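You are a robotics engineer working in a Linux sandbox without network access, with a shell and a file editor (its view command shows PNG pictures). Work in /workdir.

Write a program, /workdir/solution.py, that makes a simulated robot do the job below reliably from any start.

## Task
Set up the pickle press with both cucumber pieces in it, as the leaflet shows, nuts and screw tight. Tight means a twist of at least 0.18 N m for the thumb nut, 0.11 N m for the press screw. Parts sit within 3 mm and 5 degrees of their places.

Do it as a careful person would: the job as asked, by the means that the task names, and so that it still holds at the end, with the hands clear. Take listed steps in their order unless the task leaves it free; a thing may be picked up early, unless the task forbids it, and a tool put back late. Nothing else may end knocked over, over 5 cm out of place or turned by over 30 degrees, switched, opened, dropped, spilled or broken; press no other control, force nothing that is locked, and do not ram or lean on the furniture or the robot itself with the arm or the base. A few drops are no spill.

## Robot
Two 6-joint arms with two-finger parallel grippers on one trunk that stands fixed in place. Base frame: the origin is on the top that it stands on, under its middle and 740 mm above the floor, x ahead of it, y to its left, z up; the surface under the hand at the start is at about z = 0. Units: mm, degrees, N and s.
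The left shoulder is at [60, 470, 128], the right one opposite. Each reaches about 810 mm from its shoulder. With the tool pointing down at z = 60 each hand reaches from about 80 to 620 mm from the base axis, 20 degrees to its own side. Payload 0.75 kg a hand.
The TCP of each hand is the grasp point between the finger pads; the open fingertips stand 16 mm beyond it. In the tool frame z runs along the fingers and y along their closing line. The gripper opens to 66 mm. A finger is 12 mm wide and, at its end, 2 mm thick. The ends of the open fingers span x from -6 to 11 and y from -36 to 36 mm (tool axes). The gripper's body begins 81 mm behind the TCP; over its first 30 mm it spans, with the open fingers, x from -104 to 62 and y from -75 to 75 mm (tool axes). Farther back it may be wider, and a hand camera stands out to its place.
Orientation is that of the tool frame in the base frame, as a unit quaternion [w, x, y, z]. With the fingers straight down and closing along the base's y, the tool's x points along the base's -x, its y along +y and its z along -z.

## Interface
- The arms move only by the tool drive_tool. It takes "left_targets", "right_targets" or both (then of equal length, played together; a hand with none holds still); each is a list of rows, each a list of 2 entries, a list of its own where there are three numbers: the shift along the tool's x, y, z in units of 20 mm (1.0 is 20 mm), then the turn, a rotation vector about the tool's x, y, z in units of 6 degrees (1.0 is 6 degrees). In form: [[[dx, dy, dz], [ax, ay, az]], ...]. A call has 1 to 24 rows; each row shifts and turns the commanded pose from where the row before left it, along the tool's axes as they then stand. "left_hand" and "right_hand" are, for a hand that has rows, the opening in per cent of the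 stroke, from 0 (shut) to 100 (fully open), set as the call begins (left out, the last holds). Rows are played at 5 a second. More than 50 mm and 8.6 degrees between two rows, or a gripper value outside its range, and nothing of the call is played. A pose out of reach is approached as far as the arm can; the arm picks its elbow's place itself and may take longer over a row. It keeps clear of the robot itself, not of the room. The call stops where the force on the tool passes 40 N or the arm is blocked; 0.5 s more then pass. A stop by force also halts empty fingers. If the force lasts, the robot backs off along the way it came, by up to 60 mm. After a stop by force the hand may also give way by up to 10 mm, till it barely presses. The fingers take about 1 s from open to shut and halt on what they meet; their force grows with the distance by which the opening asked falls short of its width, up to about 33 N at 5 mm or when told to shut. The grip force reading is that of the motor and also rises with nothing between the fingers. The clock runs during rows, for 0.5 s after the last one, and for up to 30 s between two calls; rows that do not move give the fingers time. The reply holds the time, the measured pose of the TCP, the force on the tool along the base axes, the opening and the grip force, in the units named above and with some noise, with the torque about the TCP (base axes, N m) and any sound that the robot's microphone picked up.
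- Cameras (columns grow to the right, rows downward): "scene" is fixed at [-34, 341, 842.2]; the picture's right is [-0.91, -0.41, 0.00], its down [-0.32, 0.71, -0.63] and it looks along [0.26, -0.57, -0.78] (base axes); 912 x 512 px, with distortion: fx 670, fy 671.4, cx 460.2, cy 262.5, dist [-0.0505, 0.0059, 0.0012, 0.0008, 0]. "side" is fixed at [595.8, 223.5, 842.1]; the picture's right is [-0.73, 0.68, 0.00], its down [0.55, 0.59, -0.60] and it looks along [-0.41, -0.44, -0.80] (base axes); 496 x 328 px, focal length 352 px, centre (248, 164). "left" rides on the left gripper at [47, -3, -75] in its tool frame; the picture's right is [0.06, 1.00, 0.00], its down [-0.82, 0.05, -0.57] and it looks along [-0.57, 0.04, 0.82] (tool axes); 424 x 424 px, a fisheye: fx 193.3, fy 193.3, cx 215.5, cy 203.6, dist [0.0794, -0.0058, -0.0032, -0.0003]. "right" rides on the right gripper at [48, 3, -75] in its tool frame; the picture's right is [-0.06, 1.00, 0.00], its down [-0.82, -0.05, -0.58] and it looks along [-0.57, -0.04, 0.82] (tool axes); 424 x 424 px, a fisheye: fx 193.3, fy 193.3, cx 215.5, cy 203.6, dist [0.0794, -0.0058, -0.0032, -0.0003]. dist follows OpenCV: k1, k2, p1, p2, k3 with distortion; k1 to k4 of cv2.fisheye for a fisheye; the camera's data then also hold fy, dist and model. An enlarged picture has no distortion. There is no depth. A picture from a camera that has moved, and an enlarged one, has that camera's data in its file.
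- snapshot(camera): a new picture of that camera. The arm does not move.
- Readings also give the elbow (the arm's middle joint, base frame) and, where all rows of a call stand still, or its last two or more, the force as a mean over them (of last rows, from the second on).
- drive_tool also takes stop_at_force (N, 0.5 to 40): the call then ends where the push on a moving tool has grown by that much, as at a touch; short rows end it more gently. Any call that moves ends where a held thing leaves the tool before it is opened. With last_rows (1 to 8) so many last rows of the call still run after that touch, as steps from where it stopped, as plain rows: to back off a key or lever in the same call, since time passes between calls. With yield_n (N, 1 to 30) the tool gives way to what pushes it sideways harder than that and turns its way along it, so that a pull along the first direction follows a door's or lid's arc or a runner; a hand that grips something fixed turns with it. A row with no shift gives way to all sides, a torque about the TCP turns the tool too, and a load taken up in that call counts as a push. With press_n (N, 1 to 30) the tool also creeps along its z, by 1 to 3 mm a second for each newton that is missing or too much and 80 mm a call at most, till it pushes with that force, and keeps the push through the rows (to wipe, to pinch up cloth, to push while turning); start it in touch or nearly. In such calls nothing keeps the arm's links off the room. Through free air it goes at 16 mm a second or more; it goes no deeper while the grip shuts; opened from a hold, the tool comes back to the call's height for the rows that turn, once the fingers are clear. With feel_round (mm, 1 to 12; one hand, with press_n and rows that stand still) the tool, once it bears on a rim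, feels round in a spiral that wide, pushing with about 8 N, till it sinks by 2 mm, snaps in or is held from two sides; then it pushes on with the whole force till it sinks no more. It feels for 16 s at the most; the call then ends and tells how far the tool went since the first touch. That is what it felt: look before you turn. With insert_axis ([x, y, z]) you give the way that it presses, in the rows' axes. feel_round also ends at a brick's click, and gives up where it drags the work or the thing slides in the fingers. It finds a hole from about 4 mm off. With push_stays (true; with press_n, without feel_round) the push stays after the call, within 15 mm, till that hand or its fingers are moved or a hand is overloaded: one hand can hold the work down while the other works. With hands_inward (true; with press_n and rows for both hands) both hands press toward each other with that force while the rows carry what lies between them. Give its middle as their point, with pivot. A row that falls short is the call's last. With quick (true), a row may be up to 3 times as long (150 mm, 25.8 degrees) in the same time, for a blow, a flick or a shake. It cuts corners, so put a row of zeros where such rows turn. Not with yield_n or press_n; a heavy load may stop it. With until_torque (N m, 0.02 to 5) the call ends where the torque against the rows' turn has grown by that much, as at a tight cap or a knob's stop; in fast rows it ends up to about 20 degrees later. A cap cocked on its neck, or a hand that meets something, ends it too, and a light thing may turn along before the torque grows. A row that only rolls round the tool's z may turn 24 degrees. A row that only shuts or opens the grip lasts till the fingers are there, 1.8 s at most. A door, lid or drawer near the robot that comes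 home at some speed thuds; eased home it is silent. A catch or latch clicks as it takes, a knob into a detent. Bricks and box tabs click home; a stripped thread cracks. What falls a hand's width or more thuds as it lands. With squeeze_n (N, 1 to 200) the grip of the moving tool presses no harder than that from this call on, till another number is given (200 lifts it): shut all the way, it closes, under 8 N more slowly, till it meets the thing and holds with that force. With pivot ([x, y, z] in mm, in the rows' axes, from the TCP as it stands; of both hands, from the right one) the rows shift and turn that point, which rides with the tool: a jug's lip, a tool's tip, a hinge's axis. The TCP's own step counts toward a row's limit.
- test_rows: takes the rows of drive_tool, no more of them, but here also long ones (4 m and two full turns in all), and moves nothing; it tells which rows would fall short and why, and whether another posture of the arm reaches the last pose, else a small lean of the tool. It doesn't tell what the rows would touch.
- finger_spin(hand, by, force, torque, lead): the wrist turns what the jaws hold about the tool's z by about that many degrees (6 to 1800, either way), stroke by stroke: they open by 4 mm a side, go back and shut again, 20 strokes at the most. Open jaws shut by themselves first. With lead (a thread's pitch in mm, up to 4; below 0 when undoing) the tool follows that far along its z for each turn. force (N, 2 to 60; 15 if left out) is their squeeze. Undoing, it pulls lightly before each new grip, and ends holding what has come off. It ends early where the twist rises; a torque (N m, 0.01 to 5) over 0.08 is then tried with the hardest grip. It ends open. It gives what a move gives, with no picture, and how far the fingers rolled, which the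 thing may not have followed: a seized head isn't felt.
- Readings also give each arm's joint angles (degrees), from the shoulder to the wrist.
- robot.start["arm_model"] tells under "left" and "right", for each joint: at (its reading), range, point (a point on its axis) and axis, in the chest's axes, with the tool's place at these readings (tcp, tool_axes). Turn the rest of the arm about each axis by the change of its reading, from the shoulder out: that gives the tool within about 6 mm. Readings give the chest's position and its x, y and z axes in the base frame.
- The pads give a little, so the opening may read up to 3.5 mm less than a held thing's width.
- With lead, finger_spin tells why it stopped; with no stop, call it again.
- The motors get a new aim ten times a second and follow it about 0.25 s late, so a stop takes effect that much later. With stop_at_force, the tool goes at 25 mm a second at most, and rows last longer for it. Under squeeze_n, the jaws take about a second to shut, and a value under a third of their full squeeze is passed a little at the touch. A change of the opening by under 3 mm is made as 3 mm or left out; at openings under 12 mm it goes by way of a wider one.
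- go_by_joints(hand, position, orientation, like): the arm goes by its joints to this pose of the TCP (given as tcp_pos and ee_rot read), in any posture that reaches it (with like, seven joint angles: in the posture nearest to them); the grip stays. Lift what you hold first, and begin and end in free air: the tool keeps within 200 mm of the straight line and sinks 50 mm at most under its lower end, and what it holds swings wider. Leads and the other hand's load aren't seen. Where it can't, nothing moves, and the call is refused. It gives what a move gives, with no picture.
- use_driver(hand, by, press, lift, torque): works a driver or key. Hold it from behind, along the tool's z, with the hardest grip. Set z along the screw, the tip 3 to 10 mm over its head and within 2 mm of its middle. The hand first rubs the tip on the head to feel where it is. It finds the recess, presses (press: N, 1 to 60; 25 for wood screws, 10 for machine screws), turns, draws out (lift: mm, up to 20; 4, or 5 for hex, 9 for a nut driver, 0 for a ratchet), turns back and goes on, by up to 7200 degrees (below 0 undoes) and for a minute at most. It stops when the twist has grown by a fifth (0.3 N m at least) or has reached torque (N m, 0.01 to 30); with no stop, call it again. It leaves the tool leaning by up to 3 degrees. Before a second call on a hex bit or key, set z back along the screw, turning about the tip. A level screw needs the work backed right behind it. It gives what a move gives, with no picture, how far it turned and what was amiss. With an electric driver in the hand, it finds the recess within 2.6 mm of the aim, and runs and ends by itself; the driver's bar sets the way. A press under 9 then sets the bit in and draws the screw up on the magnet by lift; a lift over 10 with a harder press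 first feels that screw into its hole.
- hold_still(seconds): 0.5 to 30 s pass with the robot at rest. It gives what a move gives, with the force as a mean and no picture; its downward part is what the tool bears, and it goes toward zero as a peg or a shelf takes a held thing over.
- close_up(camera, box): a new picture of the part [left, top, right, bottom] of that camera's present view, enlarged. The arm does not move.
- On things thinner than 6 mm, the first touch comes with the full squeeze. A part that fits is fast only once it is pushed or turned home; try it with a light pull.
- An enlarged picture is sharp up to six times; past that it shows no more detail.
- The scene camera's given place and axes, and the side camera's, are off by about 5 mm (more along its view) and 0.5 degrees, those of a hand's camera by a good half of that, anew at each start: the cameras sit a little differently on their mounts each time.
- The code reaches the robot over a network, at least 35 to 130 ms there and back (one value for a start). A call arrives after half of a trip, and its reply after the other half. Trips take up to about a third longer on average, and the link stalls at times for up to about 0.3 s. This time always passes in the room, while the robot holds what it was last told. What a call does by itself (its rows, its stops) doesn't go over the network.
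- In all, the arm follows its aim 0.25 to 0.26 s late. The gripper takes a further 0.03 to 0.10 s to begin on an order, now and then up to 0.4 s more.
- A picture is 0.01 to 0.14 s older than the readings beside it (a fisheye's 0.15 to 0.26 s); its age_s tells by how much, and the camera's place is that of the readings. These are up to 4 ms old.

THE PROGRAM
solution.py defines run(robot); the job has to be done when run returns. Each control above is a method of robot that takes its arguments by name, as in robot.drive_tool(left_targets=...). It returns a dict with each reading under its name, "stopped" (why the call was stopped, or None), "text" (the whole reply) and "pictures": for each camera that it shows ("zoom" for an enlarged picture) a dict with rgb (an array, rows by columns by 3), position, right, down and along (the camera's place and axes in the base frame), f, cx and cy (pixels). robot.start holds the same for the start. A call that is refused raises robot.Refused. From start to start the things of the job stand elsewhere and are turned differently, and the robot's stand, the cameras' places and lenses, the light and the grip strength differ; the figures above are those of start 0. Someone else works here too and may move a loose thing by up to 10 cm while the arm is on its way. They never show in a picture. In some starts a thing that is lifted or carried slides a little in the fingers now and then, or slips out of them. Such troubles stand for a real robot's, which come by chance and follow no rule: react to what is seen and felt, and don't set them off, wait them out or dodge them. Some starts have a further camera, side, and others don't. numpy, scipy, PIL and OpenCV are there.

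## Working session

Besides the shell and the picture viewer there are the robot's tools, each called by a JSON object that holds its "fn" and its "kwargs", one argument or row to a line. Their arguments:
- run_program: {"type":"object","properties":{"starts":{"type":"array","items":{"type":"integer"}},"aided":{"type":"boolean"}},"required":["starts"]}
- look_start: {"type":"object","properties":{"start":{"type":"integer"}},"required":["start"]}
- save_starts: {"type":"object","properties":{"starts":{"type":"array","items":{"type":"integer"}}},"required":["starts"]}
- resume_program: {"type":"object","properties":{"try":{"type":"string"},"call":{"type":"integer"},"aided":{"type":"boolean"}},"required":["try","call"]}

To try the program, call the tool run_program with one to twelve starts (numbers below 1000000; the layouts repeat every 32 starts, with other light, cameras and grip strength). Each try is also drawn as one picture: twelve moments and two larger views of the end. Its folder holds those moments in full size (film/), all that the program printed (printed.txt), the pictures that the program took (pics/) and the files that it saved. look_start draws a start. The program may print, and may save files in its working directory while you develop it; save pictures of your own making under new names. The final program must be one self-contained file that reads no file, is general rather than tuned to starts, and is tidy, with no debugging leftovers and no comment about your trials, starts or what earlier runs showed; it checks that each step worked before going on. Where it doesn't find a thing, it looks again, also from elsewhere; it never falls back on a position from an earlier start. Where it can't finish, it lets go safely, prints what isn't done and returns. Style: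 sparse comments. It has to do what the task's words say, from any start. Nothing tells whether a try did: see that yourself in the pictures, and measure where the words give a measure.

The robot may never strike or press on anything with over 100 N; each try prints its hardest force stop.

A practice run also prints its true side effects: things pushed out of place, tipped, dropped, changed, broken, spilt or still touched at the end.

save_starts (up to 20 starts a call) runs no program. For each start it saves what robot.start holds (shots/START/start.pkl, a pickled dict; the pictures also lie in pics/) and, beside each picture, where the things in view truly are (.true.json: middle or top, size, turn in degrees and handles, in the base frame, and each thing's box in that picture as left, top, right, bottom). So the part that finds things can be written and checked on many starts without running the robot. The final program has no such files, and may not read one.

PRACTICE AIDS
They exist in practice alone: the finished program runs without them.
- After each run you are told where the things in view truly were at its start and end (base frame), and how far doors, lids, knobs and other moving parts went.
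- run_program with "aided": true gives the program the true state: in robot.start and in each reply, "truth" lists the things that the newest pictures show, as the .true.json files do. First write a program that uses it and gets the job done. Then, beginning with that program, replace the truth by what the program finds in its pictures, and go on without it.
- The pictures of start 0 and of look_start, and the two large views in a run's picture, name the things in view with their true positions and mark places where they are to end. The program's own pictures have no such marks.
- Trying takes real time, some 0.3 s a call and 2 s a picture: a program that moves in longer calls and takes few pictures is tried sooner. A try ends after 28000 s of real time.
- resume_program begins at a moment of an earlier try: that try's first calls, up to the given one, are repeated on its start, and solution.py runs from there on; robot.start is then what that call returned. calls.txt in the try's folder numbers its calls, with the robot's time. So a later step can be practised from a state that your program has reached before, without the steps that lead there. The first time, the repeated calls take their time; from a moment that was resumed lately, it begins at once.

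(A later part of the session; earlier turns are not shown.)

```bash
cd /workdir && cat src/20_parts.py src/30_fit.py
```

```text
# ---------------------------------------------------------------- the parts

BASE_TOP, SEAT_Z, SEAT_TOP, SHOULDER_Z, STUD_TOP, POST_X = 20.0, 22.0, 28.0, 92.0, 124.0, 90.0
DISH_L, DISH_W, DISH_H, DISH_WALL, DISH_FLOOR = 130.0, 85.0, 50.0, 3.0, 4.0
CUCUMBER_R, LID_H, YOKE_H, NUT_H, STAND_H = 15.0, 30.0, 16.0, 16.0, 22.0
KNOB_HALF, LOBES, SCREW_TIP = 9.0, 1.4, -51.0
NUT_START, NUT_END, SCREW_START, SCREW_END = 115.0, 108.0, 154.0, 137.0

# Solids are upright prisms: length, width, corner radius, bottom, top, x of the middle, wall.
SOLIDS = {
    "frame": [(224, 130, 2, 0, BASE_TOP, 0, 0), (147, 102, 12, BASE_TOP, SEAT_TOP, 0, 6)]
    + [(16, 16, 8, BASE_TOP, SHOULDER_Z, x, 0) for x in (-POST_X, POST_X)]
    + [(8, 8, 4, SHOULDER_Z, STUD_TOP, x, 0) for x in (-POST_X, POST_X)],
    "dish": [(DISH_L, DISH_W, 10, 0, DISH_H, 0, DISH_WALL), (DISH_L, DISH_W, 10, 0, DISH_FLOOR, 0, 0)],
    "cucumber": [(30, 30, 15, -50, 50, 0, 0)],
    "lid": [(118, 73, 8, 0, 8, 0, 0), (28, 28, 14, 8, LID_H, 0, 0)],
    "yoke": [(216, 34, 1, 0, YOKE_H, 0, 0)],
    "nut": [(28, 28, 14, 0, NUT_H, 0, 0)],
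    "screw": [(42, 42, 21, -KNOB_HALF, KNOB_HALF, 0, 0), (12, 12, 6, SCREW_TIP, -KNOB_HALF, 0, 0)],
    "stand": [(48, 48, 1, 0, STAND_H, 0, 0)],
    "board": [(100, 112, 1, 0, 9, 0, 0)],
    "cartridge": [(54, 54, 27, 0, 75, 0, 0)],
}


def prism_distance(P, solid):
    length, width, r, bottom, top, x, wall = solid
    a, b = np.abs(P[..., 0] - x) - length / 2 + r, np.abs(P[..., 1]) - width / 2 + r
    side = np.hypot(np.maximum(a, 0), np.maximum(b, 0)) + np.minimum(np.maximum(a, b), 0) - r
    if wall:
        side = np.abs(side + wall / 2) - wall / 2
    up = np.maximum(bottom - P[..., 2], P[..., 2] - top)
    return np.hypot(np.maximum(side, 0), np.maximum(up, 0)) + np.minimum(np.maximum(side, up), 0)


@lru_cache(maxsize=None)
def rim_points(length, width, r, step=4.0):
    """Points round a rounded rectangle, with their outward normals."""
    points, normals = [], []
    for k in range(4):
        a, b = (length / 2, width / 2) if k % 2 == 0 else (width / 2, length / 2)
        n, m = int(2 * (b - r) / step), (int(np.clip(r / 2, 4, 7)) if r > 2.5 else 0)
        arc = (np.arange(m) + 0.5) * np.pi / 2 / max(m, 1)
        out = np.column_stack([np.cos(arc), np.sin(arc), 0 * arc])
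        side = np.column_stack([np.full(n, a), ((np.arange(n) + 0.5) / max(n, 1) * 2 - 1) * (b - r), np.zeros(n)])
        R = turn(z=90 * k)
        points.append(apply(R, np.vstack([side, vec(a - r, b - r, 0) + r * out])))
        normals.append(apply(R, np.vstack([np.tile(vec(1, 0, 0), (n, 1)), out])))
    return np.vstack(points), np.vstack(normals)


# An edge is (points, tangents, outward directions, look); the look says what changes across it.

def loop(length, width, r, z, look, x=0.0):
    P, N = rim_points(length, width, r)
    return P + (x, 0, z), np.cross((0, 0, 1), N), N, look


def ring(r, z, look, x=0.0):
    return loop(2 * r, 2 * r, r, z, look, x)


def outline(eye, length, width, r, bottom, top, look):
    P, T, N, _ = loop(length, width, r, 0, look)
    near = ((eye - P) * N).sum(1) > 0
    if eye[2] < bottom:
        near = ~near
    P[:, 2] = np.where(near, bottom, top)
    return P, T, N, look


def end_arc(eye, r, z, outward, look):
    """The half of an end face's rim that is part of the outline."""
    P, T, N, _ = ring(r, z, look)
    keep = (unit(eye - P) * N).sum(1) * np.sign((z - eye[2]) * outward) > 0.12
    return P[keep], T[keep], unit(N[keep] + (0, 0, outward)), look


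def knob_rims(eye, outward):
    """At a grazing angle the knob's end face may look pale, and then its near rim shows."""
    slope = (eye[2] * outward - 8) / norm(eye[:2])
    P, T, N, look = ring(20.2, 8.3 * outward, "band")
    near = ((unit(eye - P) * N).sum(1) > 0.12) & (-0.45 < slope < (0.25 if outward > 0 else 0.05))
    rims = [(P[near], T[near], 0 * N[near] + (0, 0, outward), look)]
    return rims if -0.45 < slope < 0.05 else rims + [end_arc(eye, 20.6, 7.6 * outward, outward, "red")]


def flanks(eye, r, bottom, top, look, x=0.0):
    d = eye[:2] - (x, 0)
    z = np.linspace(bottom, top, max(3, int((top - bottom) / 2.5)) if norm(d) > 1.3 * r else 0)
    a = np.arctan2(d[1], d[0]) + np.arccos(min(1, r / (norm(d) + 1e-9))) * np.repeat([1, -1], len(z))
    N = np.column_stack([np.cos(a), np.sin(a), 0 * a])
    return r * N + np.column_stack([0 * a + x, 0 * a, np.tile(z, 2)]), np.tile(vec(0, 0, 1), (len(a), 1)), N, look


def edges_of(kind, eye):
    if kind == "frame":
        studs = [e for x in (-POST_X, POST_X)
                 for e in (flanks(eye, 4, SHOULDER_Z + 3, STUD_TOP - 2, "steel", x), ring(3, STUD_TOP, "steel", x))]
        return [outline(eye, 224, 130, 1, 0, BASE_TOP, "wood")] + studs
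    if kind == "dish":
        return [loop(DISH_L - 2.4, DISH_W - 2.4, 8.8, DISH_H - 0.8, "bead")]
    if kind == "cucumber":
        return [flanks(eye, 14.7, -48, 48, "green")] + [
            end_arc(eye, 14.7, 49.8 * s, s, "green") for s in (-1, 1)]
    if kind == "lid":
        return [outline(eye, 117.2, 72.2, 8, 0, 8, "wood"), ring(10.5, LID_H, "disc")]
    if kind == "yoke":
        return [outline(eye, 215.6, 33.6, 1, 0, YOKE_H, "wood"), ring(6.5, YOKE_H, "hole"), ring(12, YOKE_H, "insert")] + [
            ring(4.6, YOKE_H, "hole", x) for x in (-POST_X, POST_X)]
    if kind == "nut":
        return [ring(13.85, NUT_H, "brass"), ring(4.37, NUT_H, "bore")]
    if kind == "screw":
        return [flanks(eye, 5.8, SCREW_TIP + 9, -12, "steel"), end_arc(eye, 3.8, SCREW_TIP + 0.7, -1, "tip"),
                flanks(eye, 21.2, -5, 5, "red")] + knob_rims(eye, -1) + knob_rims(eye, 1)
    if kind == "stand":
        return [outline(eye, 48, 48, 1, 0, STAND_H, "wood"), ring(6.2, STAND_H, "hole")]
    if kind == "cartridge":
        return [ring(27, 75, "disc")]
    return [outline(eye, 100, 112, 1, 0, 8, "brass")]


# Weights of red, green and blue that give a value which rises outward across the edge.
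LOOKS = {
    "wood": (-1, 0, 1), "hole": (1, 0, 0), "bore": (0.5, 0.5, -0.7), "disc": (1, 0, -1), "insert": (0, -0.6, 1),
    "green": (1, -1, 0), "red": (-1, 1, 0), "brass": (-0.5, -0.5, 1), "dark": (0.4, 0.3, 0.3), "bead": (1, 0, -0.6),
    "band": (0, 1, 0),
}

RESTING = vec(30, 30, 0.3, 0.15, 0.15, 20)


class Thing:
    def __init__(self, kind, T, sigma=RESTING, solids=None):
        self.kind, self.T, self.sigma, self.solids = kind, T, sigma, solids or SOLIDS[kind]
        self.axes = np.eye(3)  # of sigma, which says how far a fit may move the thing
        self.score, self.support, self.seen = 0.0, 0.0, 0

    @property
    def p(self):
        return self.T[:3, 3]

    def distance(self, P):
        Q = apply(inv(self.T), P)
        return np.min([prism_distance(Q, s) for s in self.solids], axis=0)

    def edges(self, origin):
        return edges_of(self.kind, apply(inv(self.T), origin))

    def skin(self):
        """Points on the surface, in the thing's own frame."""
        return np.vstack([rim_points(length, width, r, 14)[0][::1 + (r > 2.5)] + (x, 0, z)
                          for length, width, r, bottom, top, x, _ in self.solids
                          for z in np.linspace(bottom, top, 2 + int((top - bottom) / 25))])


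# The finger's cross-section along the tool's z: z, x from, x to, y from, y to (y from the pad).
FINGER = np.array([(16, -1, 9.5, 0, 2), (-35, -22, 19, 6, 21), (-48, -27, 29, 8, 25), (-60, -31, 27, 9, 25),
                   (-72, -22, 23, 10, 25)], float)


def finger_points(width, side, low=-72.0, high=16.0, step=6.0):
    z = np.linspace(low, high, int((high - low) / step) + 1)
    x0, x1, y0, y1 = (np.interp(z, FINGER[::-1, 0], FINGER[::-1, k]) for k in (1, 2, 3, 4))
    return np.vstack([np.column_stack([x0 + (x1 - x0) * a, side * (width / 2 + y), z])
                      for a in np.linspace(0, 1, 4) for y in (y0, y1)])


def gripper_pieces(width):
    rail = np.array([(x, y, z) for x, z in ((-22, -66), (22, -74)) for y in (-75, -30, 0, 30, 75)], float)
    return [finger_points(width, s, *span) for s in (-1, 1) for span in ((-35, 16), (-72, -36))] + [rail]


# The rest of the hand as balls (x, y, z, radius): rail, the two cameras, motor and wrist.
BODY = np.array([(0, y, -99, 23) for y in (-56, -28, 0, 28, 56)] + [(48, 0, -82, 17), (30, 0, -105, 20)]
                + [(x, y, -116, 22) for x in (-84, -50) for y in (-5, 5)] + [(0, 0, z, 38) for z in (-130, -165, -200)], float)
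HULL = [(190, 180, 10, -240, -60, -21, 0), (80, 120, 10, -60, 26, 0, 0)]


@lru_cache(maxsize=64)
def hand_balls(width):
    fingers = np.vstack([finger_points(width, s, step=9.0) for s in (-1, 1)])
    return np.vstack([np.column_stack([fingers, np.zeros(len(fingers))]), BODY])


class Fingers(Thing):
    """The open fingers, whose outline shows where the camera sits on the hand."""

    def __init__(self, view):
        super().__init__("fingers", view.tool, vec(4, 4, 4, 1e-3, 1e-3, 1e-3), [(1, 1, 0, 0, 1, 0, 0)])
        self.width = view.width

    def edges(self, origin):
        lines = (((8.5, 0.2, 16), (0, 0.2, 16), (0, -1, 0.5)), ((-1.4, 0.45, 14), (-17, 5.3, -24), (-1, -1, 0)),
                 ((9.8, 2.5, 14), (16.6, 15.1, -20), (1, 1, 0)))
        out = []
        for side, (a, b, n) in itertools.product((-1, 1), lines):
            mirror = vec(1, side, 1)
            P = (np.linspace(a, b, 14) + (0, self.width / 2, 0)) * mirror
            out.append((P, np.tile(unit(P[1] - P[0]), (14, 1)), np.tile(unit(vec(*n)) * mirror, (14, 1)), "dark"))
        return out


# ---------------------------------------------------------------- fitting outlines to pictures

def hidden(P, origin, thing, others):
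    """Which points lie behind something, seen from origin."""
    d = origin - P
    steps = np.minimum(np.geomspace(2.5, 160, 26)[None, :], norm(d, axis=1)[:, None])
    Q = P[:, None] + unit(d)[:, None] * steps[..., None]
    out = thing.distance(Q).min(1) < -1.0
    for other in others:
        if other is not thing and other.distance(P).min() < 160:
            out |= other.distance(Q).min(1) < 0.5
    return out


def strength(profile, look, step, width):
    """How much the colours along each search line look like the wanted edge, place by place."""
    lag = int(round((1 if look in ("steel", "tip", "bead", "dark", "hole") else 1.5) / step))
    rise = np.roll(profile, -lag, 1) - np.roll(profile, lag, 1)
    rise /= np.clip(profile.mean((1, 2), keepdims=True) / 120, 0.5, 1)
    if look in ("steel", "tip"):
        return norm(rise, axis=2) * 0.6
    rise = rise @ np.float32(LOOKS[look])
    if look == "bead":
        half, at = np.round(np.maximum(width, 2) / 2 / step).astype(int)[:, None], np.arange(rise.shape[1])
        inner, outer = (np.take_along_axis(rise, (at + s * half) % len(at), 1) for s in (-1, 1))
        return 1.5 * np.sqrt(np.maximum(-inner, 0) * np.maximum(outer, 0))
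    return rise


def match_edges(view, thing, reach, others):
    """Finds the thing's edges within reach (mm) of where its pose puts them."""
    mask = view.mask * (thing.kind != "fingers")
    groups = [g for g in thing.edges(view.origin) if len(g[0]) and (g[3] != "tip" or reach < 3.1)]
    if not groups:
        return None
    local, tangent, outward = (np.vstack([g[k] for g in groups]) for k in range(3))
    group = np.concatenate([np.full(len(g[0]), k) for k, g in enumerate(groups)])
    P, R = apply(thing.T, local), thing.T[:3, :3]
    uv = view.project(P)
    keep = view.inside(uv)
    if keep.any():
        keep[keep] = (sample(mask, uv[keep][:, None])[:, 0] == 0) & ~hidden(P[keep], view.origin, thing, others)
    if keep.sum() < 4:
        return None
    local, P, uv, group = local[keep], P[keep], uv[keep], group[keep]
    along = (view.project(P + 0.1 * tangent[keep] @ R.T) - uv) * 10
    normal = unit(along[:, ::-1] * (1, -1))
    normal *= np.sign(((view.project(P + 0.1 * outward[keep] @ R.T) - uv) * normal).sum(1))[:, None]
    across = unit(np.cross(P - view.origin, tangent[keep] @ R.T))
    scale = norm(view.project(P + 0.1 * across) - uv, axis=1) * 10
    span = float(np.clip(reach * np.median(scale), 1.5, 70))
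    step = 0.5 if span < 10 else 1.0
    pad = 3 + (1.6 * scale.max() if thing.kind == "dish" else 0)
    s = np.arange(-int((span + pad) / step), int((span + pad) / step) + 1) * step
    lines = uv[:, None] + s[None, :, None] * normal[:, None]
    profile = sum(sample(view.rgb, lines + k * unit(along)[:, None]) for k in (-1, 0, 1)) / 3
    score = np.zeros(lines.shape[:2], np.float32)
    for k, g in enumerate(groups):
        if (group == k).any():
            score[group == k] = strength(profile[group == k], g[3], step, 3 * scale[group == k])
    peak = (score >= np.roll(score, 1, 1)) & (score > np.roll(score, -1, 1)) & (np.abs(s) <= span)
    peak &= view.inside(lines) & (sample(mask, lines) == 0)
    best = np.clip((score * peak * (1 - 0.5 * (s / span) ** 2)).argmax(1), 1, len(s) - 2)
    a, b, c = (score[np.arange(len(best)), best + k] for k in (-1, 0, 1))
    offset = s[best] + step * np.clip((a - c) / (2 * (a - 2 * b + c) - 1e-6), -0.5, 0.5)
    found = (b > 11) & peak[np.arange(len(best)), best]
    lobed = np.array([g[3] == "red" for g in groups])[group]
    noise, near = np.hypot(0.9, scale * np.where(lobed, LOBES, 0.3)), np.hypot(1, scale * np.where(lobed, LOBES, 0.8))
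    return dict(view=view, thing=thing, local=local, target=uv + offset[:, None] * normal, normal=normal,
                found=found, scale=scale, span=span, noise=noise, near=near, group=group)


def scan(view, thing, others, reach, step, yaws=(0,)):
    """The thing's pose, shifted and turned on its floor, in which its edges best meet those of the picture."""
    groups = [g for g in thing.edges(view.origin) if g[3] in LOOKS]
    local, outward = (np.vstack([g[k] for g in groups]) for k in (0, 2))
    looks = np.vstack([np.tile(np.float32(LOOKS[g[3]]), (len(g[0]), 1)) for g in groups])
    keep = np.flatnonzero(~hidden(apply(thing.T, local), view.origin, thing, others))
    keep, best = keep[::1 + len(keep) // 70], (0, thing.T)
    shifts = np.mgrid[-reach:reach + 0.1:step, -reach:reach + 0.1:step, 0:1].reshape(3, -1).T
    for yaw in yaws if len(keep) else ():
        T = nudge(thing.T, vec(0, 0, 0, 0, 0, yaw))
        inner, outer = (view.project(apply(T, local[keep] + s * outward[keep]) + shifts[:, None]) for s in (-step, step))
        rise = ((sample(view.rgb, outer) - sample(view.rgb, inner)) * looks[keep]).sum(-1)
        score = (np.clip(rise, -10, 35) * (view.shows(inner) & view.shows(outer))).sum(1)
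        best = max(best, (score.max(), pose(shifts[score.argmax()]) @ T), key=lambda b: b[0])
    return best[1]


def misses(m):
    return ((m["view"].project(apply(m["thing"].T, m["local"])) - m["target"]) * m["normal"]).sum(1)


def fit(views, things, reaches, others=(), slack=None, calibrate=False):
    """Moves the things (and, if asked, the cameras) until their edges lie on those of the pictures."""
    rigs = list({id(v.rig): v.rig for v in views if v.rig}.values()) if calibrate else []
    loose = list(views) if slack is not None else []
    at, size = {}, 0
    for item in list(things) + loose + rigs:
        at[id(item)] = slice(size, size + (14 if isinstance(item, Rig) else 6))
        size = at[id(item)].stop
    begin = [t.T for t in things]
    sigma = np.concatenate([t.sigma for t in things] + [slack if v.rig else vec(5, 5, 5, 0.5, 0.5, 0.5) for v in loose]
                           + [r.sigma for r in rigs])
    axes = np.eye(size)
    for t in things:
        axes[at[id(t)], at[id(t)]] = np.kron(np.eye(2), t.axes)
    prior = axes @ np.diag(sigma ** -2.0) @ axes.T
    for reach in reaches:
        matches = [match_edges(v, t, reach, others) for v in views for t in things]
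        matches = [m for m in matches if m]
        for narrow in (2, 3.5, 5):
            drift = np.concatenate([between(T, t.T) for T, t in zip(begin, things)] + [v.slack for v in loose]
                                   + [r.x - r.mean for r in rigs])
            H, g = prior.copy(), prior @ drift
            by_rig = {id(v): v.rig.jacobian(v.q) for v in views if v.rig and calibrate}
            for m in matches:
                view, thing = m["view"], m["thing"]
                P = apply(thing.T, m["local"])
                uv, r = view.project(P), misses(m)
                pull = np.column_stack([((view.project(P + 0.05 * e) - uv) * m["normal"]).sum(1) * 20 for e in np.eye(3)])
                J = np.zeros((len(P), size))
                J[:, at[id(thing)]] = np.hstack([pull, np.radians(np.cross(P - thing.p, pull))])
                by_view = -np.hstack([pull, np.radians(np.cross(P - view.origin, pull))])
                if loose:
                    J[:, at[id(view)]] = by_view
                if id(view) in by_rig:
                    J[:, at[id(view.rig)]] = by_view @ by_rig[id(view)]
                w = m["found"] / (1 + (r / np.maximum(m["span"] / narrow, 0.6 * m["noise"])) ** 2) ** 2 / m["noise"] ** 2
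                H += J.T @ (J * w[:, None])
                g += J.T @ (w * r)
            move = -np.linalg.solve(H, g)
            for t in things:
                t.T = nudge(t.T, move[at[id(t)]])
            for r in rigs:
                r.x = r.x + move[at[id(r)]]
            for v in loose:
                v.slack = v.slack + move[at[id(v)]]
            for v in views:
                v.place()
    spread = np.sqrt(np.diag(np.linalg.inv(H)))
    for t in things:
        good = [m["found"] & (np.abs(misses(m)) < m["near"]) for m in matches if m["thing"] is t]
        t.seen = int(sum(g.sum() for g in good))
        t.support = t.seen / max(1, sum(len(g) for g in good))
        t.spread = spread[at[id(t)]]
    return matches
```

```bash
cd /workdir && cat src/10_geom.py src/40_find.py src/70_plan.py
```

```text
"""Assembles the pickle press: dish, cucumbers, lid, yoke, thumb nuts, press screw.

Poses are 4 x 4 matrices in the base frame; lengths are in mm, angles in degrees.
"""
import itertools
from collections import namedtuple
from functools import lru_cache

import cv2
import numpy as np
from scipy.spatial.transform import Rotation

norm = np.linalg.norm


class Failed(Exception):
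    """A step cannot be carried on."""


class Retry(Exception):
    """The part is not where it was thought to be; its step begins again."""


# ---------------------------------------------------------------- geometry

def vec(*v):
    return np.array(v, float)


def unit(v):
    return v / (norm(v, axis=-1, keepdims=True) + 1e-12)


def pose(p=(0, 0, 0), R=None):
    T = np.eye(4)
    T[:3, 3] = p
    if R is not None:
        T[:3, :3] = R
    return T


def shift(x=0, y=0, z=0):
    return pose((x, y, z))


def turn(x=0, y=0, z=0):
    return pose(R=cv2.Rodrigues(np.radians(vec(x, y, z)))[0])


def inv(T):
    return pose(-T[:3, :3].T @ T[:3, 3], T[:3, :3].T)


def apply(T, P):
    return np.asarray(P, float) @ T[:3, :3].T + T[:3, 3]


def rotvec(R):
    return np.degrees(Rotation.from_matrix(R[:3, :3]).as_rotvec())


def nudge(T, twist):
    """T moved by twist[:3] and turned about its own origin by twist[3:], both in base axes."""
    return pose(T[:3, 3] + twist[:3], (turn(*twist[3:]) @ T)[:3, :3])


def between(A, B):
    """The twist that nudges A onto B."""
    return np.r_[B[:3, 3] - A[:3, 3], rotvec(B[:3, :3] @ A[:3, :3].T)]


def blend(A, B, share):
    return nudge(A, between(A, B) * share)


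def angle(a, b):
    return np.degrees(np.arctan2(norm(np.cross(a, b)), np.dot(a, b)))


def heading(v):
    return np.degrees(np.arctan2(v[1], v[0]))


def tilt(T):
    return angle(T[:3, 2], (0, 0, 1))


def flat(x, y, z, yaw):
    return shift(x, y, z) @ turn(z=yaw)


def apart(A, B):
    return norm(A[:2, 3] - B[:2, 3])


def halves(T):
    return [T, T @ turn(z=180)]


def nearest(poses, T):
    return min(poses, key=lambda P: norm(between(P, T)))


def around(p, reach):
    return p[0] - reach, p[0] + reach, p[1] - reach, p[1] + reach


DOWN = turn(y=180)

# ---------------------------------------------------------------- arm kinematics

UPPER, CRANK, FORE, HAND = 300.0, 60.0, 300.0, 199.7
Q_LOW = vec(-170, -100, 25, -120, 10, -168)
Q_HIGH = vec(170, 67, 172, 120, 122, 168)


def chain(shoulder, q):
    """Tool pose, and the axis of each joint with a point on it."""
    A = pose(shoulder) @ turn(z=q[0])
    E = A @ turn(y=q[1]) @ shift(CRANK, 0, UPPER) @ turn(y=q[2])
    W = E @ shift(z=FORE) @ turn(z=q[3]) @ turn(y=q[4])
    T = W @ turn(z=q[5]) @ shift(z=HAND)
    axes = np.array([A[:3, 2], A[:3, 1], A[:3, 1], E[:3, 2], W[:3, 1], W[:3, 2]])
    points = np.array([shoulder, shoulder, E[:3, 3], W[:3, 3], W[:3, 3], W[:3, 3]])
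    return T, axes, points


def twists(shoulder, q):
    """The tool's twist for a degree of each joint."""
    T, axes, points = chain(shoulder, q)
    return np.hstack([np.radians(np.cross(axes, T[:3, 3] - points)), axes]).T


def joints(shoulder, T):
    """Joint angles for a tool pose, elbow up; out of reach the elbow comes out straight."""
    w = T[:3, 3] - HAND * T[:3, 2] - shoulder
    r, upper, crank = norm(w[:2]), np.hypot(UPPER, CRANK), np.arctan2(CRANK, UPPER)
    bend = np.arccos(np.clip((w @ w - upper ** 2 - FORE ** 2) / (2 * upper * FORE), -1, 1))
    lean = np.arctan2(r, w[2]) - np.arctan2(FORE * np.sin(bend), upper + FORE * np.cos(bend))
    q = np.degrees([np.arctan2(w[1], w[0]), lean - crank, bend + crank])
    M = (turn(z=q[0]) @ turn(y=q[1] + q[2]))[:3, :3].T @ T[:3, :3]
    wrist = np.arctan2(M[1, 2], M[0, 2]), np.arccos(np.clip(M[2, 2], -1, 1)), np.arctan2(M[2, 1], -M[2, 0])
    return np.r_[q, np.degrees(wrist)]


class Rig:
    """How an arm and its camera truly lie: joint offsets (6), sag (2) and camera mount (6)."""

    SIGMA = vec(1.5, 1.0, 1.5, 4.0, 2.5, 3.0, 0.8, 0.8, 3.0, 3.0, 3.0, 0.5, 0.5, 0.5)

    def __init__(self, shoulder, mount):
        self.shoulder, self.mount = shoulder, mount
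        self.x, self.mean, self.sigma = np.zeros(14), np.zeros(14), self.SIGMA.copy()

    def levers(self, q):
        _, _, points = chain(self.shoulder, q)
        return norm(points[3, :2] - points[1, :2]) / 400 - 1, norm(points[3, :2] - points[2, :2]) / 300 - 1

    def offsets(self, q):
        d = self.x[:6].copy()
        d[1:3] += self.x[6:8] * self.levers(q)
        return d

    def tool(self, q):
        return chain(self.shoulder, q + self.offsets(q))[0]

    def solve(self, T):
        q = joints(self.shoulder, T)
        return q - self.offsets(q)

    def eye(self):
        """The camera in the tool frame; its mount error turns about the TCP."""
        return pose(self.x[8:11]) @ turn(*self.x[11:]) @ self.mount

    def jacobian(self, q):
        """The camera's twist for each of the 14 figures."""
        T, axes, points = chain(self.shoulder, q + self.offsets(q))
        c, R = (T @ self.eye())[:3, 3], T[:3, :3].T
        J = np.hstack([np.radians(np.cross(axes, c - points)), axes])
        sag = J[1:3] * vec(*self.levers(q))[:, None]
        return np.vstack([J, sag, np.hstack([R, 0 * R]), np.hstack([np.radians(np.cross(R, c - T[:3, 3])), R])]).T


# ---------------------------------------------------------------- cameras

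def camera_pose(picture):
    u, _, vt = np.linalg.svd(np.stack([picture["right"], picture["down"], picture["along"]], 1))
    return pose(picture["position"], u @ vt)


def sample(image, uv):
    grid = uv.reshape(len(uv), -1, 2).astype(np.float32)
    out = cv2.remap(image, grid[..., 0], grid[..., 1], cv2.INTER_LINEAR, borderMode=cv2.BORDER_REPLICATE)
    return out.reshape(uv.shape[:-1] + image.shape[2:])


class View:
    """One picture and where it was taken from."""

    def __init__(self, picture, rig=None, q=None, width=0.0, gain=None):
        self.f = vec(picture["f"], picture.get("fy", picture["f"]))
        self.c = vec(picture["cx"], picture["cy"]) - 0.5
        self.model, self.k = picture.get("model"), picture.get("dist")
        self.rig, self.q, self.width, self.read = rig, q, width, camera_pose(picture)
        self.slack, self.colours = np.zeros(6), None
        rgb = np.asarray(picture["rgb"], np.float32)
        self.gain = self._white(rgb) if gain is None else gain
        self.rgb = rgb * self.gain
        self.size = vec(rgb.shape[1], rgb.shape[0])
        self.place()
        self.mask = self.hand_mask(self.tool, width)

    @staticmethod
    def _white(rgb):
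        px = rgb[::3, ::3].reshape(-1, 3)
        top = px.max(1)
        grey = px[(top > 70) & (top < 235) & (np.ptp(px, axis=1) < 0.22 * top)]
        if len(grey) < 200:
            return np.ones(3, np.float32)
        return np.median(grey.mean(1, keepdims=True) / grey, axis=0).astype(np.float32)

    def place(self):
        self.T = nudge(self.rig.tool(self.q) @ self.rig.eye() if self.rig else self.read, self.slack)
        self.origin = self.T[:3, 3]
        self.tool = self.T @ inv(self.rig.eye()) if self.rig else None

    def project(self, P):
        x, y, z = np.moveaxis((np.asarray(P, float) - self.origin) @ self.T[:3, :3], -1, 0)
        k = self.k
        if self.model == "fisheye":
            r = np.hypot(x, y) + 1e-9
            t = np.arctan2(r, z)
            s = np.minimum(t * t, 2.0)
            g = t * (1 + s * (k[0] + s * (k[1] + s * (k[2] + s * k[3])))) / r
            u, v = x * g, y * g
        else:
            z = np.maximum(z, 1e-3)
            u, v = x / z, y / z
            if k is not None:
                s = np.minimum(u * u + v * v, 2.0)
                g = 1 + s * (k[0] + s * (k[1] + s * k[4]))
                u, v = (u * g + 2 * k[2] * u * v + k[3] * (s + 2 * u * u),
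                        v * g + 2 * k[3] * u * v + k[2] * (s + 2 * v * v))
        return np.stack([u, v], -1) * self.f + self.c

    def inside(self, uv, margin=2):
        ok = ((uv > margin) & (uv < self.size - 1 - margin)).all(-1)
        if self.model == "fisheye":
            ok &= norm(uv - self.c, axis=-1) < 1.19 * self.f[0] - margin
        return ok

    def lay_onto(self, thing, seen):
        """Moves the camera so that what it shows at the pose seen comes to lie on the thing."""
        self.slack = between(self.T, thing.T @ inv(seen) @ self.T)
        self.place()

    def hand_mask(self, tool, width):
        """True where a hand's fingers or their rail fill the picture."""
        mask = np.zeros(self.rgb.shape[:2], np.uint8)
        for piece in gripper_pieces(width):
            uv = np.clip(self.project(apply(tool, piece)), -2e4, 2e4)
            cv2.fillConvexPoly(mask, cv2.convexHull(np.round(uv).astype(np.int32)), 1)
        size = 2 * int(max(3, self.f[0] / 100)) + 1
        return cv2.dilate(mask, np.ones((size, size), np.uint8))

    def shows(self, uv):
        return self.inside(uv) & (sample(self.mask, uv) == 0)


# ---------------------------------------------------------------- finding things

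TABLE = (-60, 620, -620, 440)

# colour, height at which it shows, length, width, corner radius, turn after which it looks the same
PATTERNS = {
    "frame": ("wood", 16, 226, 132, 2, 180), "yoke": ("wood", 12, 216, 36, 1, 180), "lid": ("wood", 6, 118, 74, 8, 180),
    "stand": ("wood", 15, 51, 51, 1, 90), "board": ("straw", 6, 100, 112, 1, 180), "nut": ("brass", 11, 28, 28, 14, 0),
    "cucumber": ("green", 15, 98, 30, 4, 180), "screw": ("red", 21, 25, 41, 5, 180), "cartridge": ("blue", 75, 54, 54, 27, 0),
    "dish": ("bead", DISH_H - 1.5, DISH_L - 3, DISH_W - 3, 8.5, 180),
}


def colour_maps(view):
    """How much each pixel looks like each material, and which pixels show the table's things at all."""
    if view.colours is None:
        hue, sat, val = cv2.split(cv2.cvtColor(view.rgb / 255, cv2.COLOR_RGB2HSV))
        hue = (hue + 60) % 360 - 60

        def over(v, level, soft):
            return np.clip((v - level) / soft + 0.5, 0, 1)

        def shade(low, high, saturation):
            return over(hue, low, 4) * over(-hue, -high, 4) * over(sat, saturation, 0.1) * over(val, 0.2, 0.1)

        size = 2 * int(max(2, view.f[0] / 80)) + 1
        red, blue = view.rgb[..., 0], view.rgb[..., 2]
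        dark, cool = (cv2.morphologyEx(v, cv2.MORPH_BLACKHAT, np.ones((size, size))) for v in (red, red - blue))
        bead = over(dark, 14, 12) * over(cool, 8, 6) * over(blue - red, 0, 10)
        maps = dict(
            wood=shade(16, 40, 0.2), brass=shade(39, 60, 0.55), green=shade(72, 140, 0.22), red=shade(-18, 12, 0.35),
            straw=shade(41, 64, 0.22), blue=shade(190, 220, 0.42), bead=cv2.dilate(bead, np.ones((2, 2))),
            clear=(view.mask == 0) & ((val > 0.24) | (sat > 0.35)))
        view.colours = {name: np.uint8(share * 255) for name, share in maps.items()}
    return view.colours


def plan_view(views, colour, cells):
    """The share of a colour at these points, over all the views, and where any view sees them."""
    total = weight = np.zeros(cells.shape[:2], np.float32)
    for view in views:
        uv, maps, ray = view.project(cells), colour_maps(view), view.origin - cells
        steep = np.clip(unit(ray)[..., 2] - 0.45, 0, 1)
        w = view.inside(uv) * (sample(maps["clear"], uv) / 255) * steep * view.f[0] / norm(ray, axis=-1)
        total, weight = total + w * sample(maps[colour], uv) / 255, weight + w
    return np.float32(total / (weight + 1e-6)), np.float32(weight > 0.01)


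def candidates(kind, views, others, area, floor, count):
    """The likeliest places of a thing that lies on this floor: (score, x, y, yaw)."""
    colour, height, length, width, r, period = PATTERNS[kind]
    cell = 2.5 if kind == "dish" else np.clip(length / 30, 2.5, 5)
    x, y = np.meshgrid(np.arange(area[0], area[1], cell), np.arange(area[2], area[3], cell), indexing="ij")
    cells = np.dstack([x, y, np.full_like(x, floor + height)])
    share, seen = plan_view(views, colour, cells)
    for other in others:
        if other.kind in PATTERNS and other.kind != "dish" and floor < 1 and other.p[2] < 30:
            level = cells * (1, 1, 0) + (0, 0, other.p[2] + (other.kind not in ("cucumber", "screw")))
            if other.kind != "board" or kind == "nut":
                seen *= other.distance(level) > 1
    half = int((np.hypot(length, width) / 2 + 14) / cell)
    grid = np.dstack([*np.mgrid[-half:half + 1, -half:half + 1] * cell, np.zeros((2 * half + 1,) * 2)])
    best, turned = np.full_like(share, -1), np.zeros_like(share)
    for yaw in np.arange(0, period or 1, 5 if length > 100 else 9):
        d = prism_distance(apply(turn(z=-yaw), grid), (length, width, r, -999, 999, 0, 0))
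        inner, outer = (np.abs(d) < 2.2, np.abs(np.abs(d) - 9) < 3) if kind == "dish" else (d < -1, np.abs(d - 8) < 4)
        (a, na), (b, nb) = ([cv2.filter2D(m, -1, np.float32(k / k.sum()), borderType=cv2.BORDER_CONSTANT)
                             for m in (share * seen, seen)] for k in (inner, outer))
        score = a / np.maximum(na, 0.7) - b / np.maximum(nb, 0.3)
        turned[score > best] = yaw
        best = np.maximum(best, score)
    out = []
    while len(out) < count and best.max() > 0.15:
        i = np.unravel_index(best.argmax(), best.shape)
        out.append((best[i], x[i], y[i], turned[i]))
        best[np.hypot(x - x[i], y - y[i]) < max(0.7 * min(length, width), 0.3 * length)] = -1
    return out


def lying(kind, x, y, floor, yaw):
    """The ways in which a thing may lie whose colour shows at this place."""
    if kind == "cucumber":
        ways = [(flat(x, y, floor + CUCUMBER_R + 1, yaw) @ turn(y=90), vec(30, 30, 3, 4, 4, 20))]
    elif kind == "screw":
        ways = [(flat(x, y, floor + 21, yaw + flip) @ turn(y=-lean), vec(30, 30, 1, 1.5, 1.5, 20))
                for flip in (0, 180) for lean in (90, 68)] + [(shift(x, y, floor + KNOB_HALF) @ turn(x=180), RESTING)]
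    else:
        ways = [(flat(x, y, floor, yaw), RESTING)]
    return [Thing(kind, T, sigma) for T, sigma in ways]


def best_views(views, thing, count):
    def worth(view):
        uv = view.project(thing.p + np.mgrid[-1:2, -1:2, 0:1].reshape(3, -1).T * min(PATTERNS[thing.kind][2:4]) / 2)
        return view.shows(uv).mean() * view.f[0] / norm(view.origin - thing.p) * unit(view.origin - thing.p)[2]
    return sorted(views, key=worth, reverse=True)[:count]


def find(kind, views, others=(), area=TABLE, floor=0.0, count=4):
    """Things of this kind whose outlines fit the views, the most convincing first."""
    found = []
    for score, x, y, yaw in candidates(kind, views, others, area, floor, count):
        ways = lying(kind, x, y, floor, yaw)
        for thing in ways:
            fit(best_views(views, thing, 4), [thing], (8, 4, 2), others)
        thing = max(ways, key=lambda t: t.support)
        thing.score = score
        if thing.support > 0.35 and thing.seen >= 12 and norm(thing.p[:2] - (x, y)) < 20:
            found.append(thing)
    return sorted(found, key=lambda t: -t.score * t.support)


# ---------------------------------------------------------------- choosing grips

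HOVER = 50.0
COMFORT = {"cucumber": 3, "screw": 25}  # the room that the hand likes to have round it at the part's goal
LEANS = ((0, 0), (16, 4), (-16, 4), (28, 8), (-28, 8))

# G is the tool's pose in the part's frame; a grip that is not final serves only to move the part elsewhere.
Grip = namedtuple("Grip", "G opening width cost final")
Move = namedtuple("Move", "cost arm grip goal final")


def pinch(x, y, z, yaw, lean):
    """The tool from above with its fingertips at this place, leaning about the closing line."""
    return flat(x, y, z + 0.09 * abs(lean), yaw) @ DOWN @ shift(z=-4) @ turn(y=lean) @ shift(z=-12)


def unrolled(thing):
    """The pose of a cucumber or screw with its y axis level; a screw may also stand on its knob."""
    axis = thing.T[:3, 2]
    if thing.kind == "cucumber":
        return flat(*thing.p, heading(axis)) @ turn(y=tilt(thing.T))
    if thing.kind == "screw" and axis[2] < -0.8:
        return flat(*thing.p, heading(thing.p - (60, np.copysign(470, thing.p[1]), 0))) @ turn(x=180)
    if thing.kind == "screw":
        return flat(*thing.p, heading(-axis)) @ turn(y=-tilt(thing.T))
    return thing.T


def screw_grips():
    """The screw can be stood up only with the hand leaning over its knob and the camera on the side of its shaft."""
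    grips = []
    for flip, roll in itertools.product((0, 180), (0, 20, -20)):
        def at(z, lean, back):
            return shift(z=z) @ turn(z=roll) @ turn(y=90 - lean) @ turn(z=flip) @ DOWN @ shift(-3, 0, -back)

        for (lean, cost), opening in itertools.product(LEANS, (52,) if roll else (60, 51)):
            final = flip == 180 and lean > 20
            cost = cost * (not final) + (60 - opening) / 3 + abs(roll) / 3
            grips.append(Grip(at(0, lean, 9 if roll else 3), opening, 42, cost, final))
        grips += [Grip(at(-28, lean, 6), 26, 12, 4 + abs(roll) / 5 - lean / 4, False) for lean in (0, -20, -45)]
    return grips


def grips_of(thing):
    kind, rounds, grips = thing.kind, range(0, 360, 20), []
    if kind == "screw":
        return screw_grips()
    for lean, cost in LEANS + ((4, 2), (-4, 2)) * (kind == "nut"):
        if kind == "dish":
            walls = [(x, s * (DISH_W - DISH_WALL) / 2, 0, abs(x) / 10) for s in (-1, 1) for x in (-20, 0, 20)]
            walls += [(s * (DISH_L - DISH_WALL) / 2, 0, 90, 12) for s in (-1, 1)]
            grips += [Grip(pinch(x, y, DISH_H - 24, yaw + flip, lean), 26, DISH_WALL, cost + more, True)
                      for x, y, yaw, more in walls for flip in (0, 180)]
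        elif kind == "cucumber":
            grips += [Grip(turn(y=-90) @ turn(x=roll) @ pinch(x, 0, -7, flip, lean), opening, 30,
                           cost + abs(x) / 6 + abs(roll) / 5 + (48 - opening) / 3, True)
                      for x in (0, -25, 25) for flip in (0, 180) for roll, opening in ((0, 48), (0, 38), (15, 40), (-15, 40))]
        elif kind == "yoke":
            grips += [Grip(turn(z=flip) @ pinch(x, 0, 3, 0, lean), 52, 34, cost + abs(x - 20) / 8, True)
                      for x in (-45, -20, 0, 20, 45) for flip in (0, 180)]
        else:
            grips += [Grip(pinch(0, 0, 12 if kind == "lid" else 5, yaw, lean), 46, 28, cost, kind == "lid" or abs(lean) < 5)
                      for yaw in rounds]
    return grips


def awkwardness(arm, T, opening, skip, comfort=12.0):
    """What speaks against a pose of the hand; infinite if it cannot be taken."""
    if not arm.reaches(T) or not arm.reaches(shift(z=6) @ T):
        return np.inf
    q = arm.rig.solve(T)
    balls = arm.balls(q, hand_balls(opening))
    gaps, body = arm.room.gaps(balls, skip), balls[balls[:, 3] > 0]
    tight = min(gaps[:-1].min(), (body[:, 2] - body[:, 3]).min() - 6)
    if tight < 0.5:
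        return np.inf
    limits = np.minimum(q - Q_LOW, Q_HIGH - q)
    return (18 * max(0, 1 - tight / comfort) ** 2 + max(0, 15 - gaps[-1]) / 4 + np.maximum(0, 12 - limits).sum() / 3
            + max(0, 15 - arm.elbow_room(q)) / 4 + abs(q[5]) / 90 + 10 * sum(norm(between(T, F)) < 14 for F in arm.failures))


def free_spots(room, thing):
    """Places on the table where the thing has room, the best first."""
    skin, spots = thing.skin(), []
    base = {"cucumber": shift(z=CUCUMBER_R) @ turn(y=90), "screw": shift(z=21) @ turn(y=-90)}.get(thing.kind, pose())
    turned = [turn(z=yaw) @ base for yaw in ((0,) if thing.kind == "nut" else range(0, 360, 30))]
    balls = np.array([np.column_stack([apply(T, skin), np.zeros(len(skin))]) for T in turned])
    for x, y in itertools.product(range(130, 450, 25), range(-400, 260, 25)):
        for T, gap in zip(turned, room.gaps(balls + (x, y, 0, 0), [thing]).min(0)):
            if gap > 9:
                spots.append((max(0, 40 - gap) / 3 + norm(thing.p[:2] - (x, y)) / 150, shift(x, y) @ T))
    return sorted(spots, key=lambda s: s[0])


def plan(arms, room, thing, goals):
    """The next move of a part: straight to one of its goals, or to a spot from where that can be done."""
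    thing.T = unrolled(thing)
    skip, comfort = room.all(thing.kind) if thing.kind == "cucumber" else [thing], COMFORT.get(thing.kind, 12)
    starts, ends, moves = [], [], []
    for arm, grip in itertools.product(arms, grips_of(thing)):
        start = grip.cost + awkwardness(arm, thing.T @ grip.G, grip.opening, [thing])
        costs = [awkwardness(arm, goal @ grip.G, grip.width + 4, skip, comfort) for goal in goals if grip.final] or [np.inf]
        starts.append((start, arm, grip))
        ends.append((min(costs) + grip.cost, arm, grip))
        moves.append(Move(start + min(costs), arm, grip, goals[np.argmin(costs)], True))
    best = min(moves, key=lambda m: m.cost)
    starts, ends = (sorted((o for o in options if o[0] < np.inf), key=lambda o: o[0])[:40] for options in (starts, ends))

    def cheapest(options, spot):
        found = np.inf, None, None
        for cost, arm, grip in options:
            if cost < found[0] and norm(spot[:2, 3] - arm.shoulder[:2]) < 680:
                found = min(found, (cost + awkwardness(arm, spot @ grip.G, grip.opening, [thing]), arm, grip),
                            key=lambda o: o[0])
        return found

    if starts and ends and best.cost > 18 + ends[0][0]:
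        tried = 0
        for cost, spot in free_spots(room, thing):
            if tried > 40 or 14 + cost + starts[0][0] + ends[0][0] > best.cost:
                break
            second = cheapest(ends, spot)[0]
            first, arm, grip = cheapest(starts, spot) if second < np.inf else (np.inf, None, None)
            tried += first < np.inf
            best = min(best, Move(14 + cost + first + second, arm, grip, spot, False), key=lambda m: m.cost)
    if best.cost == np.inf:
        raise Failed(f"no hand can bring the {thing.kind} to its place")
    return best
```

```bash
cd /workdir && cat dev/hooks.py dev/trial.py dev/build.py dev/brief.sh dev/calls.py dev/moves.py dev/show.py; ls runs | tail -20
```

```text
# development only: logging, recording, checkpoints
import pickle, sys, time, traceback, copyreg, types
np.set_printoptions(precision=2,suppress=True,linewidth=200)
_log=open('log.txt','w'); _T=[0.0]; _TR=[]
def log(*a): print(f'[{_T[0]:6.1f}]',*a,file=_log,flush=True)
class Tape:
    def __init__(s,robot): s.r=robot; s.start=robot.start; s.Refused=robot.Refused; s.n=0; s.f=open('tape.pkl','wb'); s.put('start',{},robot.start)
    def put(s,name,k,r):
        r=dict(r); r['pictures']={c:dict(p,rgb=cv2.imencode('.png',np.asarray(p['rgb']))[1]) for c,p in (r.get('pictures') or {}).items()}
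        pickle.dump((name,k,r),s.f); s.f.flush()
    def __getattr__(s,name):
        if name.startswith('__'): raise AttributeError(name)
        def call(**k):
            try: r=getattr(s.r,name)(**k)
            except s.Refused as e: log('REFUSED',name,e); s.put(name,k,dict(refused=str(e))); raise
            s.n+=1; _T[0]=r.get('time',_T[0]) or _T[0]; s.put(name,k,r)
            if r.get('truth'): _TR[:]=r['truth'] if isinstance(r['truth'],list) else r['truth']['things']
            if r.get('stopped'): log('STOPPED',name,r['stopped'])
            odd=[l for l in r['text'].splitlines() if not l.startswith(('left_','right_','chest','time','hardest press','stops so far','stopped in','left joints allow','right joints allow'))]
            if odd and name not in('snapshot','close_up'): log('  >',name,s.n,'|',' / '.join(odd))
            return r
        return call
_fr=open('friction.txt','w')
_play=Arm.play
def play(s,legs,*a,**k):
    q0=s.q; r=_play(s,legs,*a,**k)
    print(s.name,int(k.get('learn',True) and r and s.aim_known),int(bool(s.held)),*np.r_[q0,legs[-1][-1],s.aim,s.q,s.way,s.force].round(3),file=_fr,flush=True)
    return r
Arm.play=play
_settle=Arm.settle
def settle(s,T,tol,*a,**k):
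    tip=k.get('tip',vec(0,0,16)); e=s.miss(T,tip)[0]; n=s.robot.n; r=_settle(s,T,tol,*a,**k)
    if s.robot.n>n: log('  settle',e[:3],'->',s.miss(T,tip)[0],s.robot.n-n,r)
    return r
Arm.settle=settle
def wrap(cls,name,say):
    f=getattr(cls,name) if cls else globals()[name]
    def g(*a,**k):
        try: r=f(*a,**k)
        except Exception as e: log('!!',name,type(e).__name__,e,traceback.extract_tb(e.__traceback__)[-1].lineno); raise
        m=say(r,*a,**k)
        if m is not None: log(m)
        return r
    if cls: setattr(cls,name,staticmethod(g) if isinstance(cls.__dict__.get(name),staticmethod) else g)
    else: globals()[name]=g
def _p(t): return f"{t.kind} {t.p} h{heading(t.T[:3,2 if t.kind in('cucumber','screw') else 0]):.1f} t{tilt(t.T):.1f} s{t.support:.2f}/{t.seen}"+_tr(t)
def _tr(t):
    c=[x for x in _TR if t.kind in x['name'] and (t.kind!='screw' or 'stand' not in x['name'])]
    if not c: return ''
    x=min(c,key=lambda x:norm(x['centre']-t.p)); return f" TRUE {x['centre']} {x.get('yaw')} {x.get('tilt','')}"
wrap(None,'plan',lambda m,arms,room,t,*a:f'PLAN {t.kind} {t.p} {m.arm.name} final={m.final} cost {m.cost:.1f} lean {180-tilt(t.T@m.grip.G):.0f} G {m.grip.G[:3,3]} goal {m.goal[:3,3]}')
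wrap(Handler,'refit',lambda r,s,v,t,*a,**k:f'  refit #{s.robot.n} {r} {_p(t)}')
wrap(Handler,'spot',lambda r,s,t,*a:f'  spot #{s.robot.n} {r} {_p(t)}')
wrap(Handler,'pick',lambda r,s,arm,t,g:f'  picked #{s.robot.n} w {arm.width} off {between(inv(g.G),inv(arm.grasp))}')
wrap(Handler,'inspect',lambda r,s,arm,g:f'  inspect #{s.robot.n} w {arm.width} off {between(inv(g.G),inv(arm.grasp))} {_p(arm.held)}')
wrap(Handler,'lower',lambda r,s,arm,goal,*a,**k:f'  lower #{s.robot.n} {between(goal,arm.held.T)} F {arm.force}')
wrap(Handler,'check',lambda r,s,*a,**k:f'  check #{s.robot.n} {r}')
def checkpoint(job,name):
    pickle.dump({a.name:a.rig.x for a in job.arms},open('rigs.pkl','wb'))
    parts=job.room.parts; job.arms[0].drive([STILL])
    st=dict(parts=[dict(vars(t)) for t in parts],placed=[parts.index(t) for t in job.placed],n=job.robot.n,
        arms=[{k:(dict(vars(v)) if k=='rig' else parts.index(v) if k=='held' and v else v) for k,v in vars(a).items() if k not in('robot','room','grip')} for a in job.arms])
    pickle.dump(st,open(f'ck_{name}.pkl','wb')); log('== checkpoint',name,'call',job.robot.n)
def restore(robot,path):
    st=pickle.load(open(path,'rb')); _T[0]=robot.start['time']; new=lambda c,d:(lambda o:(vars(o).update(d),o)[1])(c.__new__(c))
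    job=Job.__new__(Job); job.robot=robot; job.room=room=Room(); job.views=[]; job.guide=None; room.parts=[new(Thing,dict(d,solids=SOLIDS[d['kind']])) for d in st['parts']]; room.frame=room.all('frame')[0]
    job.placed=[room.parts[i] for i in st['placed']]; job.arms=[]; robot.n=st['n']
    for d in st['arms']:
        a=new(Arm,dict(d,failures=[])); a.rig=new(Rig,d['rig']); a.robot=robot; a.room=room; job.arms.append(a)
        if a.held is not None: a.held=room.parts[a.held]
    pickle.dump({a.name:a.rig.x for a in job.arms},open('rigs.pkl','wb')); open('base.txt','w').write(f'{DEV[1]} {robot.n}')
    return job
wrap(Arm,'sink',lambda r,s,T,tip=vec(0,0,16),*a:f'  sink {r} {s.miss(T,tip)[0][:3]} F {s.force}')
wrap(Handler,'witness',lambda r,s,arm,v:f'  witness #{s.robot.n} off {between(inv(arm.grip.G),inv(arm.grasp))} {_p(arm.held)}')
wrap(Turner,'tighten',lambda r,s,arm,t:f'  TIGHTEN #{arm.robot.n} {r} q5 {arm.q[5]:.0f} M {arm.twist} lag {arm.aim[5]-arm.q[5]:.2f} w {arm.width}')
wrap(Turner,'stroke',lambda r,s,arm,t:f'  stroke {r} {arm.T[:3,3]} q5 {arm.q[5]:.0f} M {arm.twist} w {arm.width} F {arm.force}')
exec(compile(open('/workdir/dev/trial.py').read(),'trial','exec'))
STEPS=['survey','seat_dish','load_cucumbers','lay_lid','fit_yoke','tighten_nuts','tighten_screw']
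def run(robot):
    """DEV = [last step] or [last step, run to resume, checkpoint]; last step 'x' runs dev/x.py"""
    t0=time.time(); robot=Tape(robot); steps=STEPS[:STEPS.index(DEV[0])+1] if DEV and DEV[0]!='x' else STEPS
    if len(DEV)>1: job=restore(robot,f'/workdir/runs/{DEV[1]}/ck_{DEV[2]}.pkl'); steps=steps[steps.index(DEV[2])+1:]
    else: job=Job(robot)
    try:
        if DEV and DEV[0]=='x': exec(compile(open('/workdir/dev/x.py').read(),'x','exec'),dict(globals(),job=job,robot=robot)); steps=[]
        for name in steps:
            getattr(job,name)()
            if name=='survey':
                for a in job.arms: log(a.name,a.rig.x)
                for t in job.room.parts: log(_p(t),round(float(t.score),2))
            checkpoint(job,name)
        for a in job.arms: job.park(a)
    except Exception: log(traceback.format_exc())
    log('wall',round(time.time()-t0))
import glob,sys
s=''.join(open(f).read() for f in sorted(glob.glob('/workdir/src/*.py')))
if len(sys.argv)<2 or sys.argv[1]!='final':
    s+='\n\nDEV = %r\nexec(compile(open("/workdir/dev/hooks.py").read(), "hooks", "exec"))\n'%(sys.argv[1:],)
compile(s,'solution.py','exec'); open('/workdir/solution.py','w').write(s); print(len(s.splitlines()),'lines')
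#!/bin/bash
# brief.sh RUN [from time] [to time] [pattern]
awk -v a=${2:-0} -v b=${3:-99999} '{t=substr($0,2,6)+0; if (substr($0,1,1)!="[" || (t>=a && t<=b)) print}' /workdir/runs/$1/log.txt | grep -E "${4:-PLAN|==|STOPPED|!!| > |check #|lower #|REFUSED|spot|Error|File|wall}" | grep -v "| stops so far[^/]*$" | sed 's/  */ /g; s/\[ /[/g' | cut -c1-200
# calls.py RUN FROM TO [name of a thing for its truth]
import sys; sys.path.insert(0,'/workdir/dev')
from core import *
run,a,b=sys.argv[1],int(sys.argv[2]),int(sys.argv[3]); want=sys.argv[4] if len(sys.argv)>4 else 'frame'
import os; n0=int(open(f'/workdir/runs/{run}/base.txt').read().split()[1]) if os.path.exists(f'/workdir/runs/{run}/base.txt') else 0
for n,(name,k,r) in enumerate([x for x in tape(run) if 'refused' not in x[2]],n0):
    if a<=n<=b:
        h=next((h for h in('left','right') if h+'_targets' in k or k.get('hand')==h),None)
        tr=r.get('truth'); tr=tr if isinstance(tr,list) else (tr or {}).get('things',[])
        t=[(np.int32(x['centre']).tolist(),int(x['yaw'])) for x in tr if want in x['name']]
        if h:
            rows=np.array(k.get(h+'_targets',[STILL]),float); T=tp(r,h)
            print(n,r['time'],len(rows),'roll',int(rows[:,1,2].sum()*6),{a[-4:]:round(b,1) for a,b in k.items() if isinstance(b,(int,float))},r[h+'_tcp_pos'],'lean %.0f'%(180-tilt(T)),'q',[r[h+'_joint angles'][i] for i in(1,3,6)],'w',r[h+'_gripper_width'],'F',r[h+'_force'],*t)
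        else: print(n,name,*t)
# when did things truly move while not held?  moves.py RUN...
import sys,pickle,numpy as np
def tape(run):
    out=[]
    with open(f'/workdir/runs/{run}/tape.pkl','rb') as f:
        while True:
            try: out.append(pickle.load(f))
            except EOFError: return out
for run in sys.argv[1:]:
    last=None; out=[]
    for n,(name,k,r) in enumerate([x for x in tape(run) if 'refused' not in x[2]]):
        tr=r.get('truth'); tr=tr if isinstance(tr,list) else (tr or {}).get('things',[])
        for x in tr:
            if x['name']=='press frame':
                c=np.r_[x['centre'][:2],x['yaw']]
                if last is None or np.abs(c-last).max()>4: out.append(f"#{n} t{r.get('time')} {c.astype(int)}"); last=c
    print(run,' '.join(out))
import sys; sys.path.insert(0,'/workdir/dev')
from core import *
arms,V=views_of(sys.argv[1]); N=list(map(int,sys.argv[3:])) or [v.n for v in V if v.zoom][-12:]; print(N)
ims=[draw(v,[]) for n in N for v in V if v.n==n]
mont(ims,'/tmp/a.png',min(len(ims),int(sys.argv[2])),{1:900,2:620,3:480}.get(int(sys.argv[2]),400))
025_start37
026_start37
027_start37
028_start37
029_start37
030_start37
031_start37
032_start64
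032_start65
032_start66
032_start67
033_start37
034_start68
034_start69
034_start70
034_start71
034_start72
034_start73
034_start74
034_start75
```

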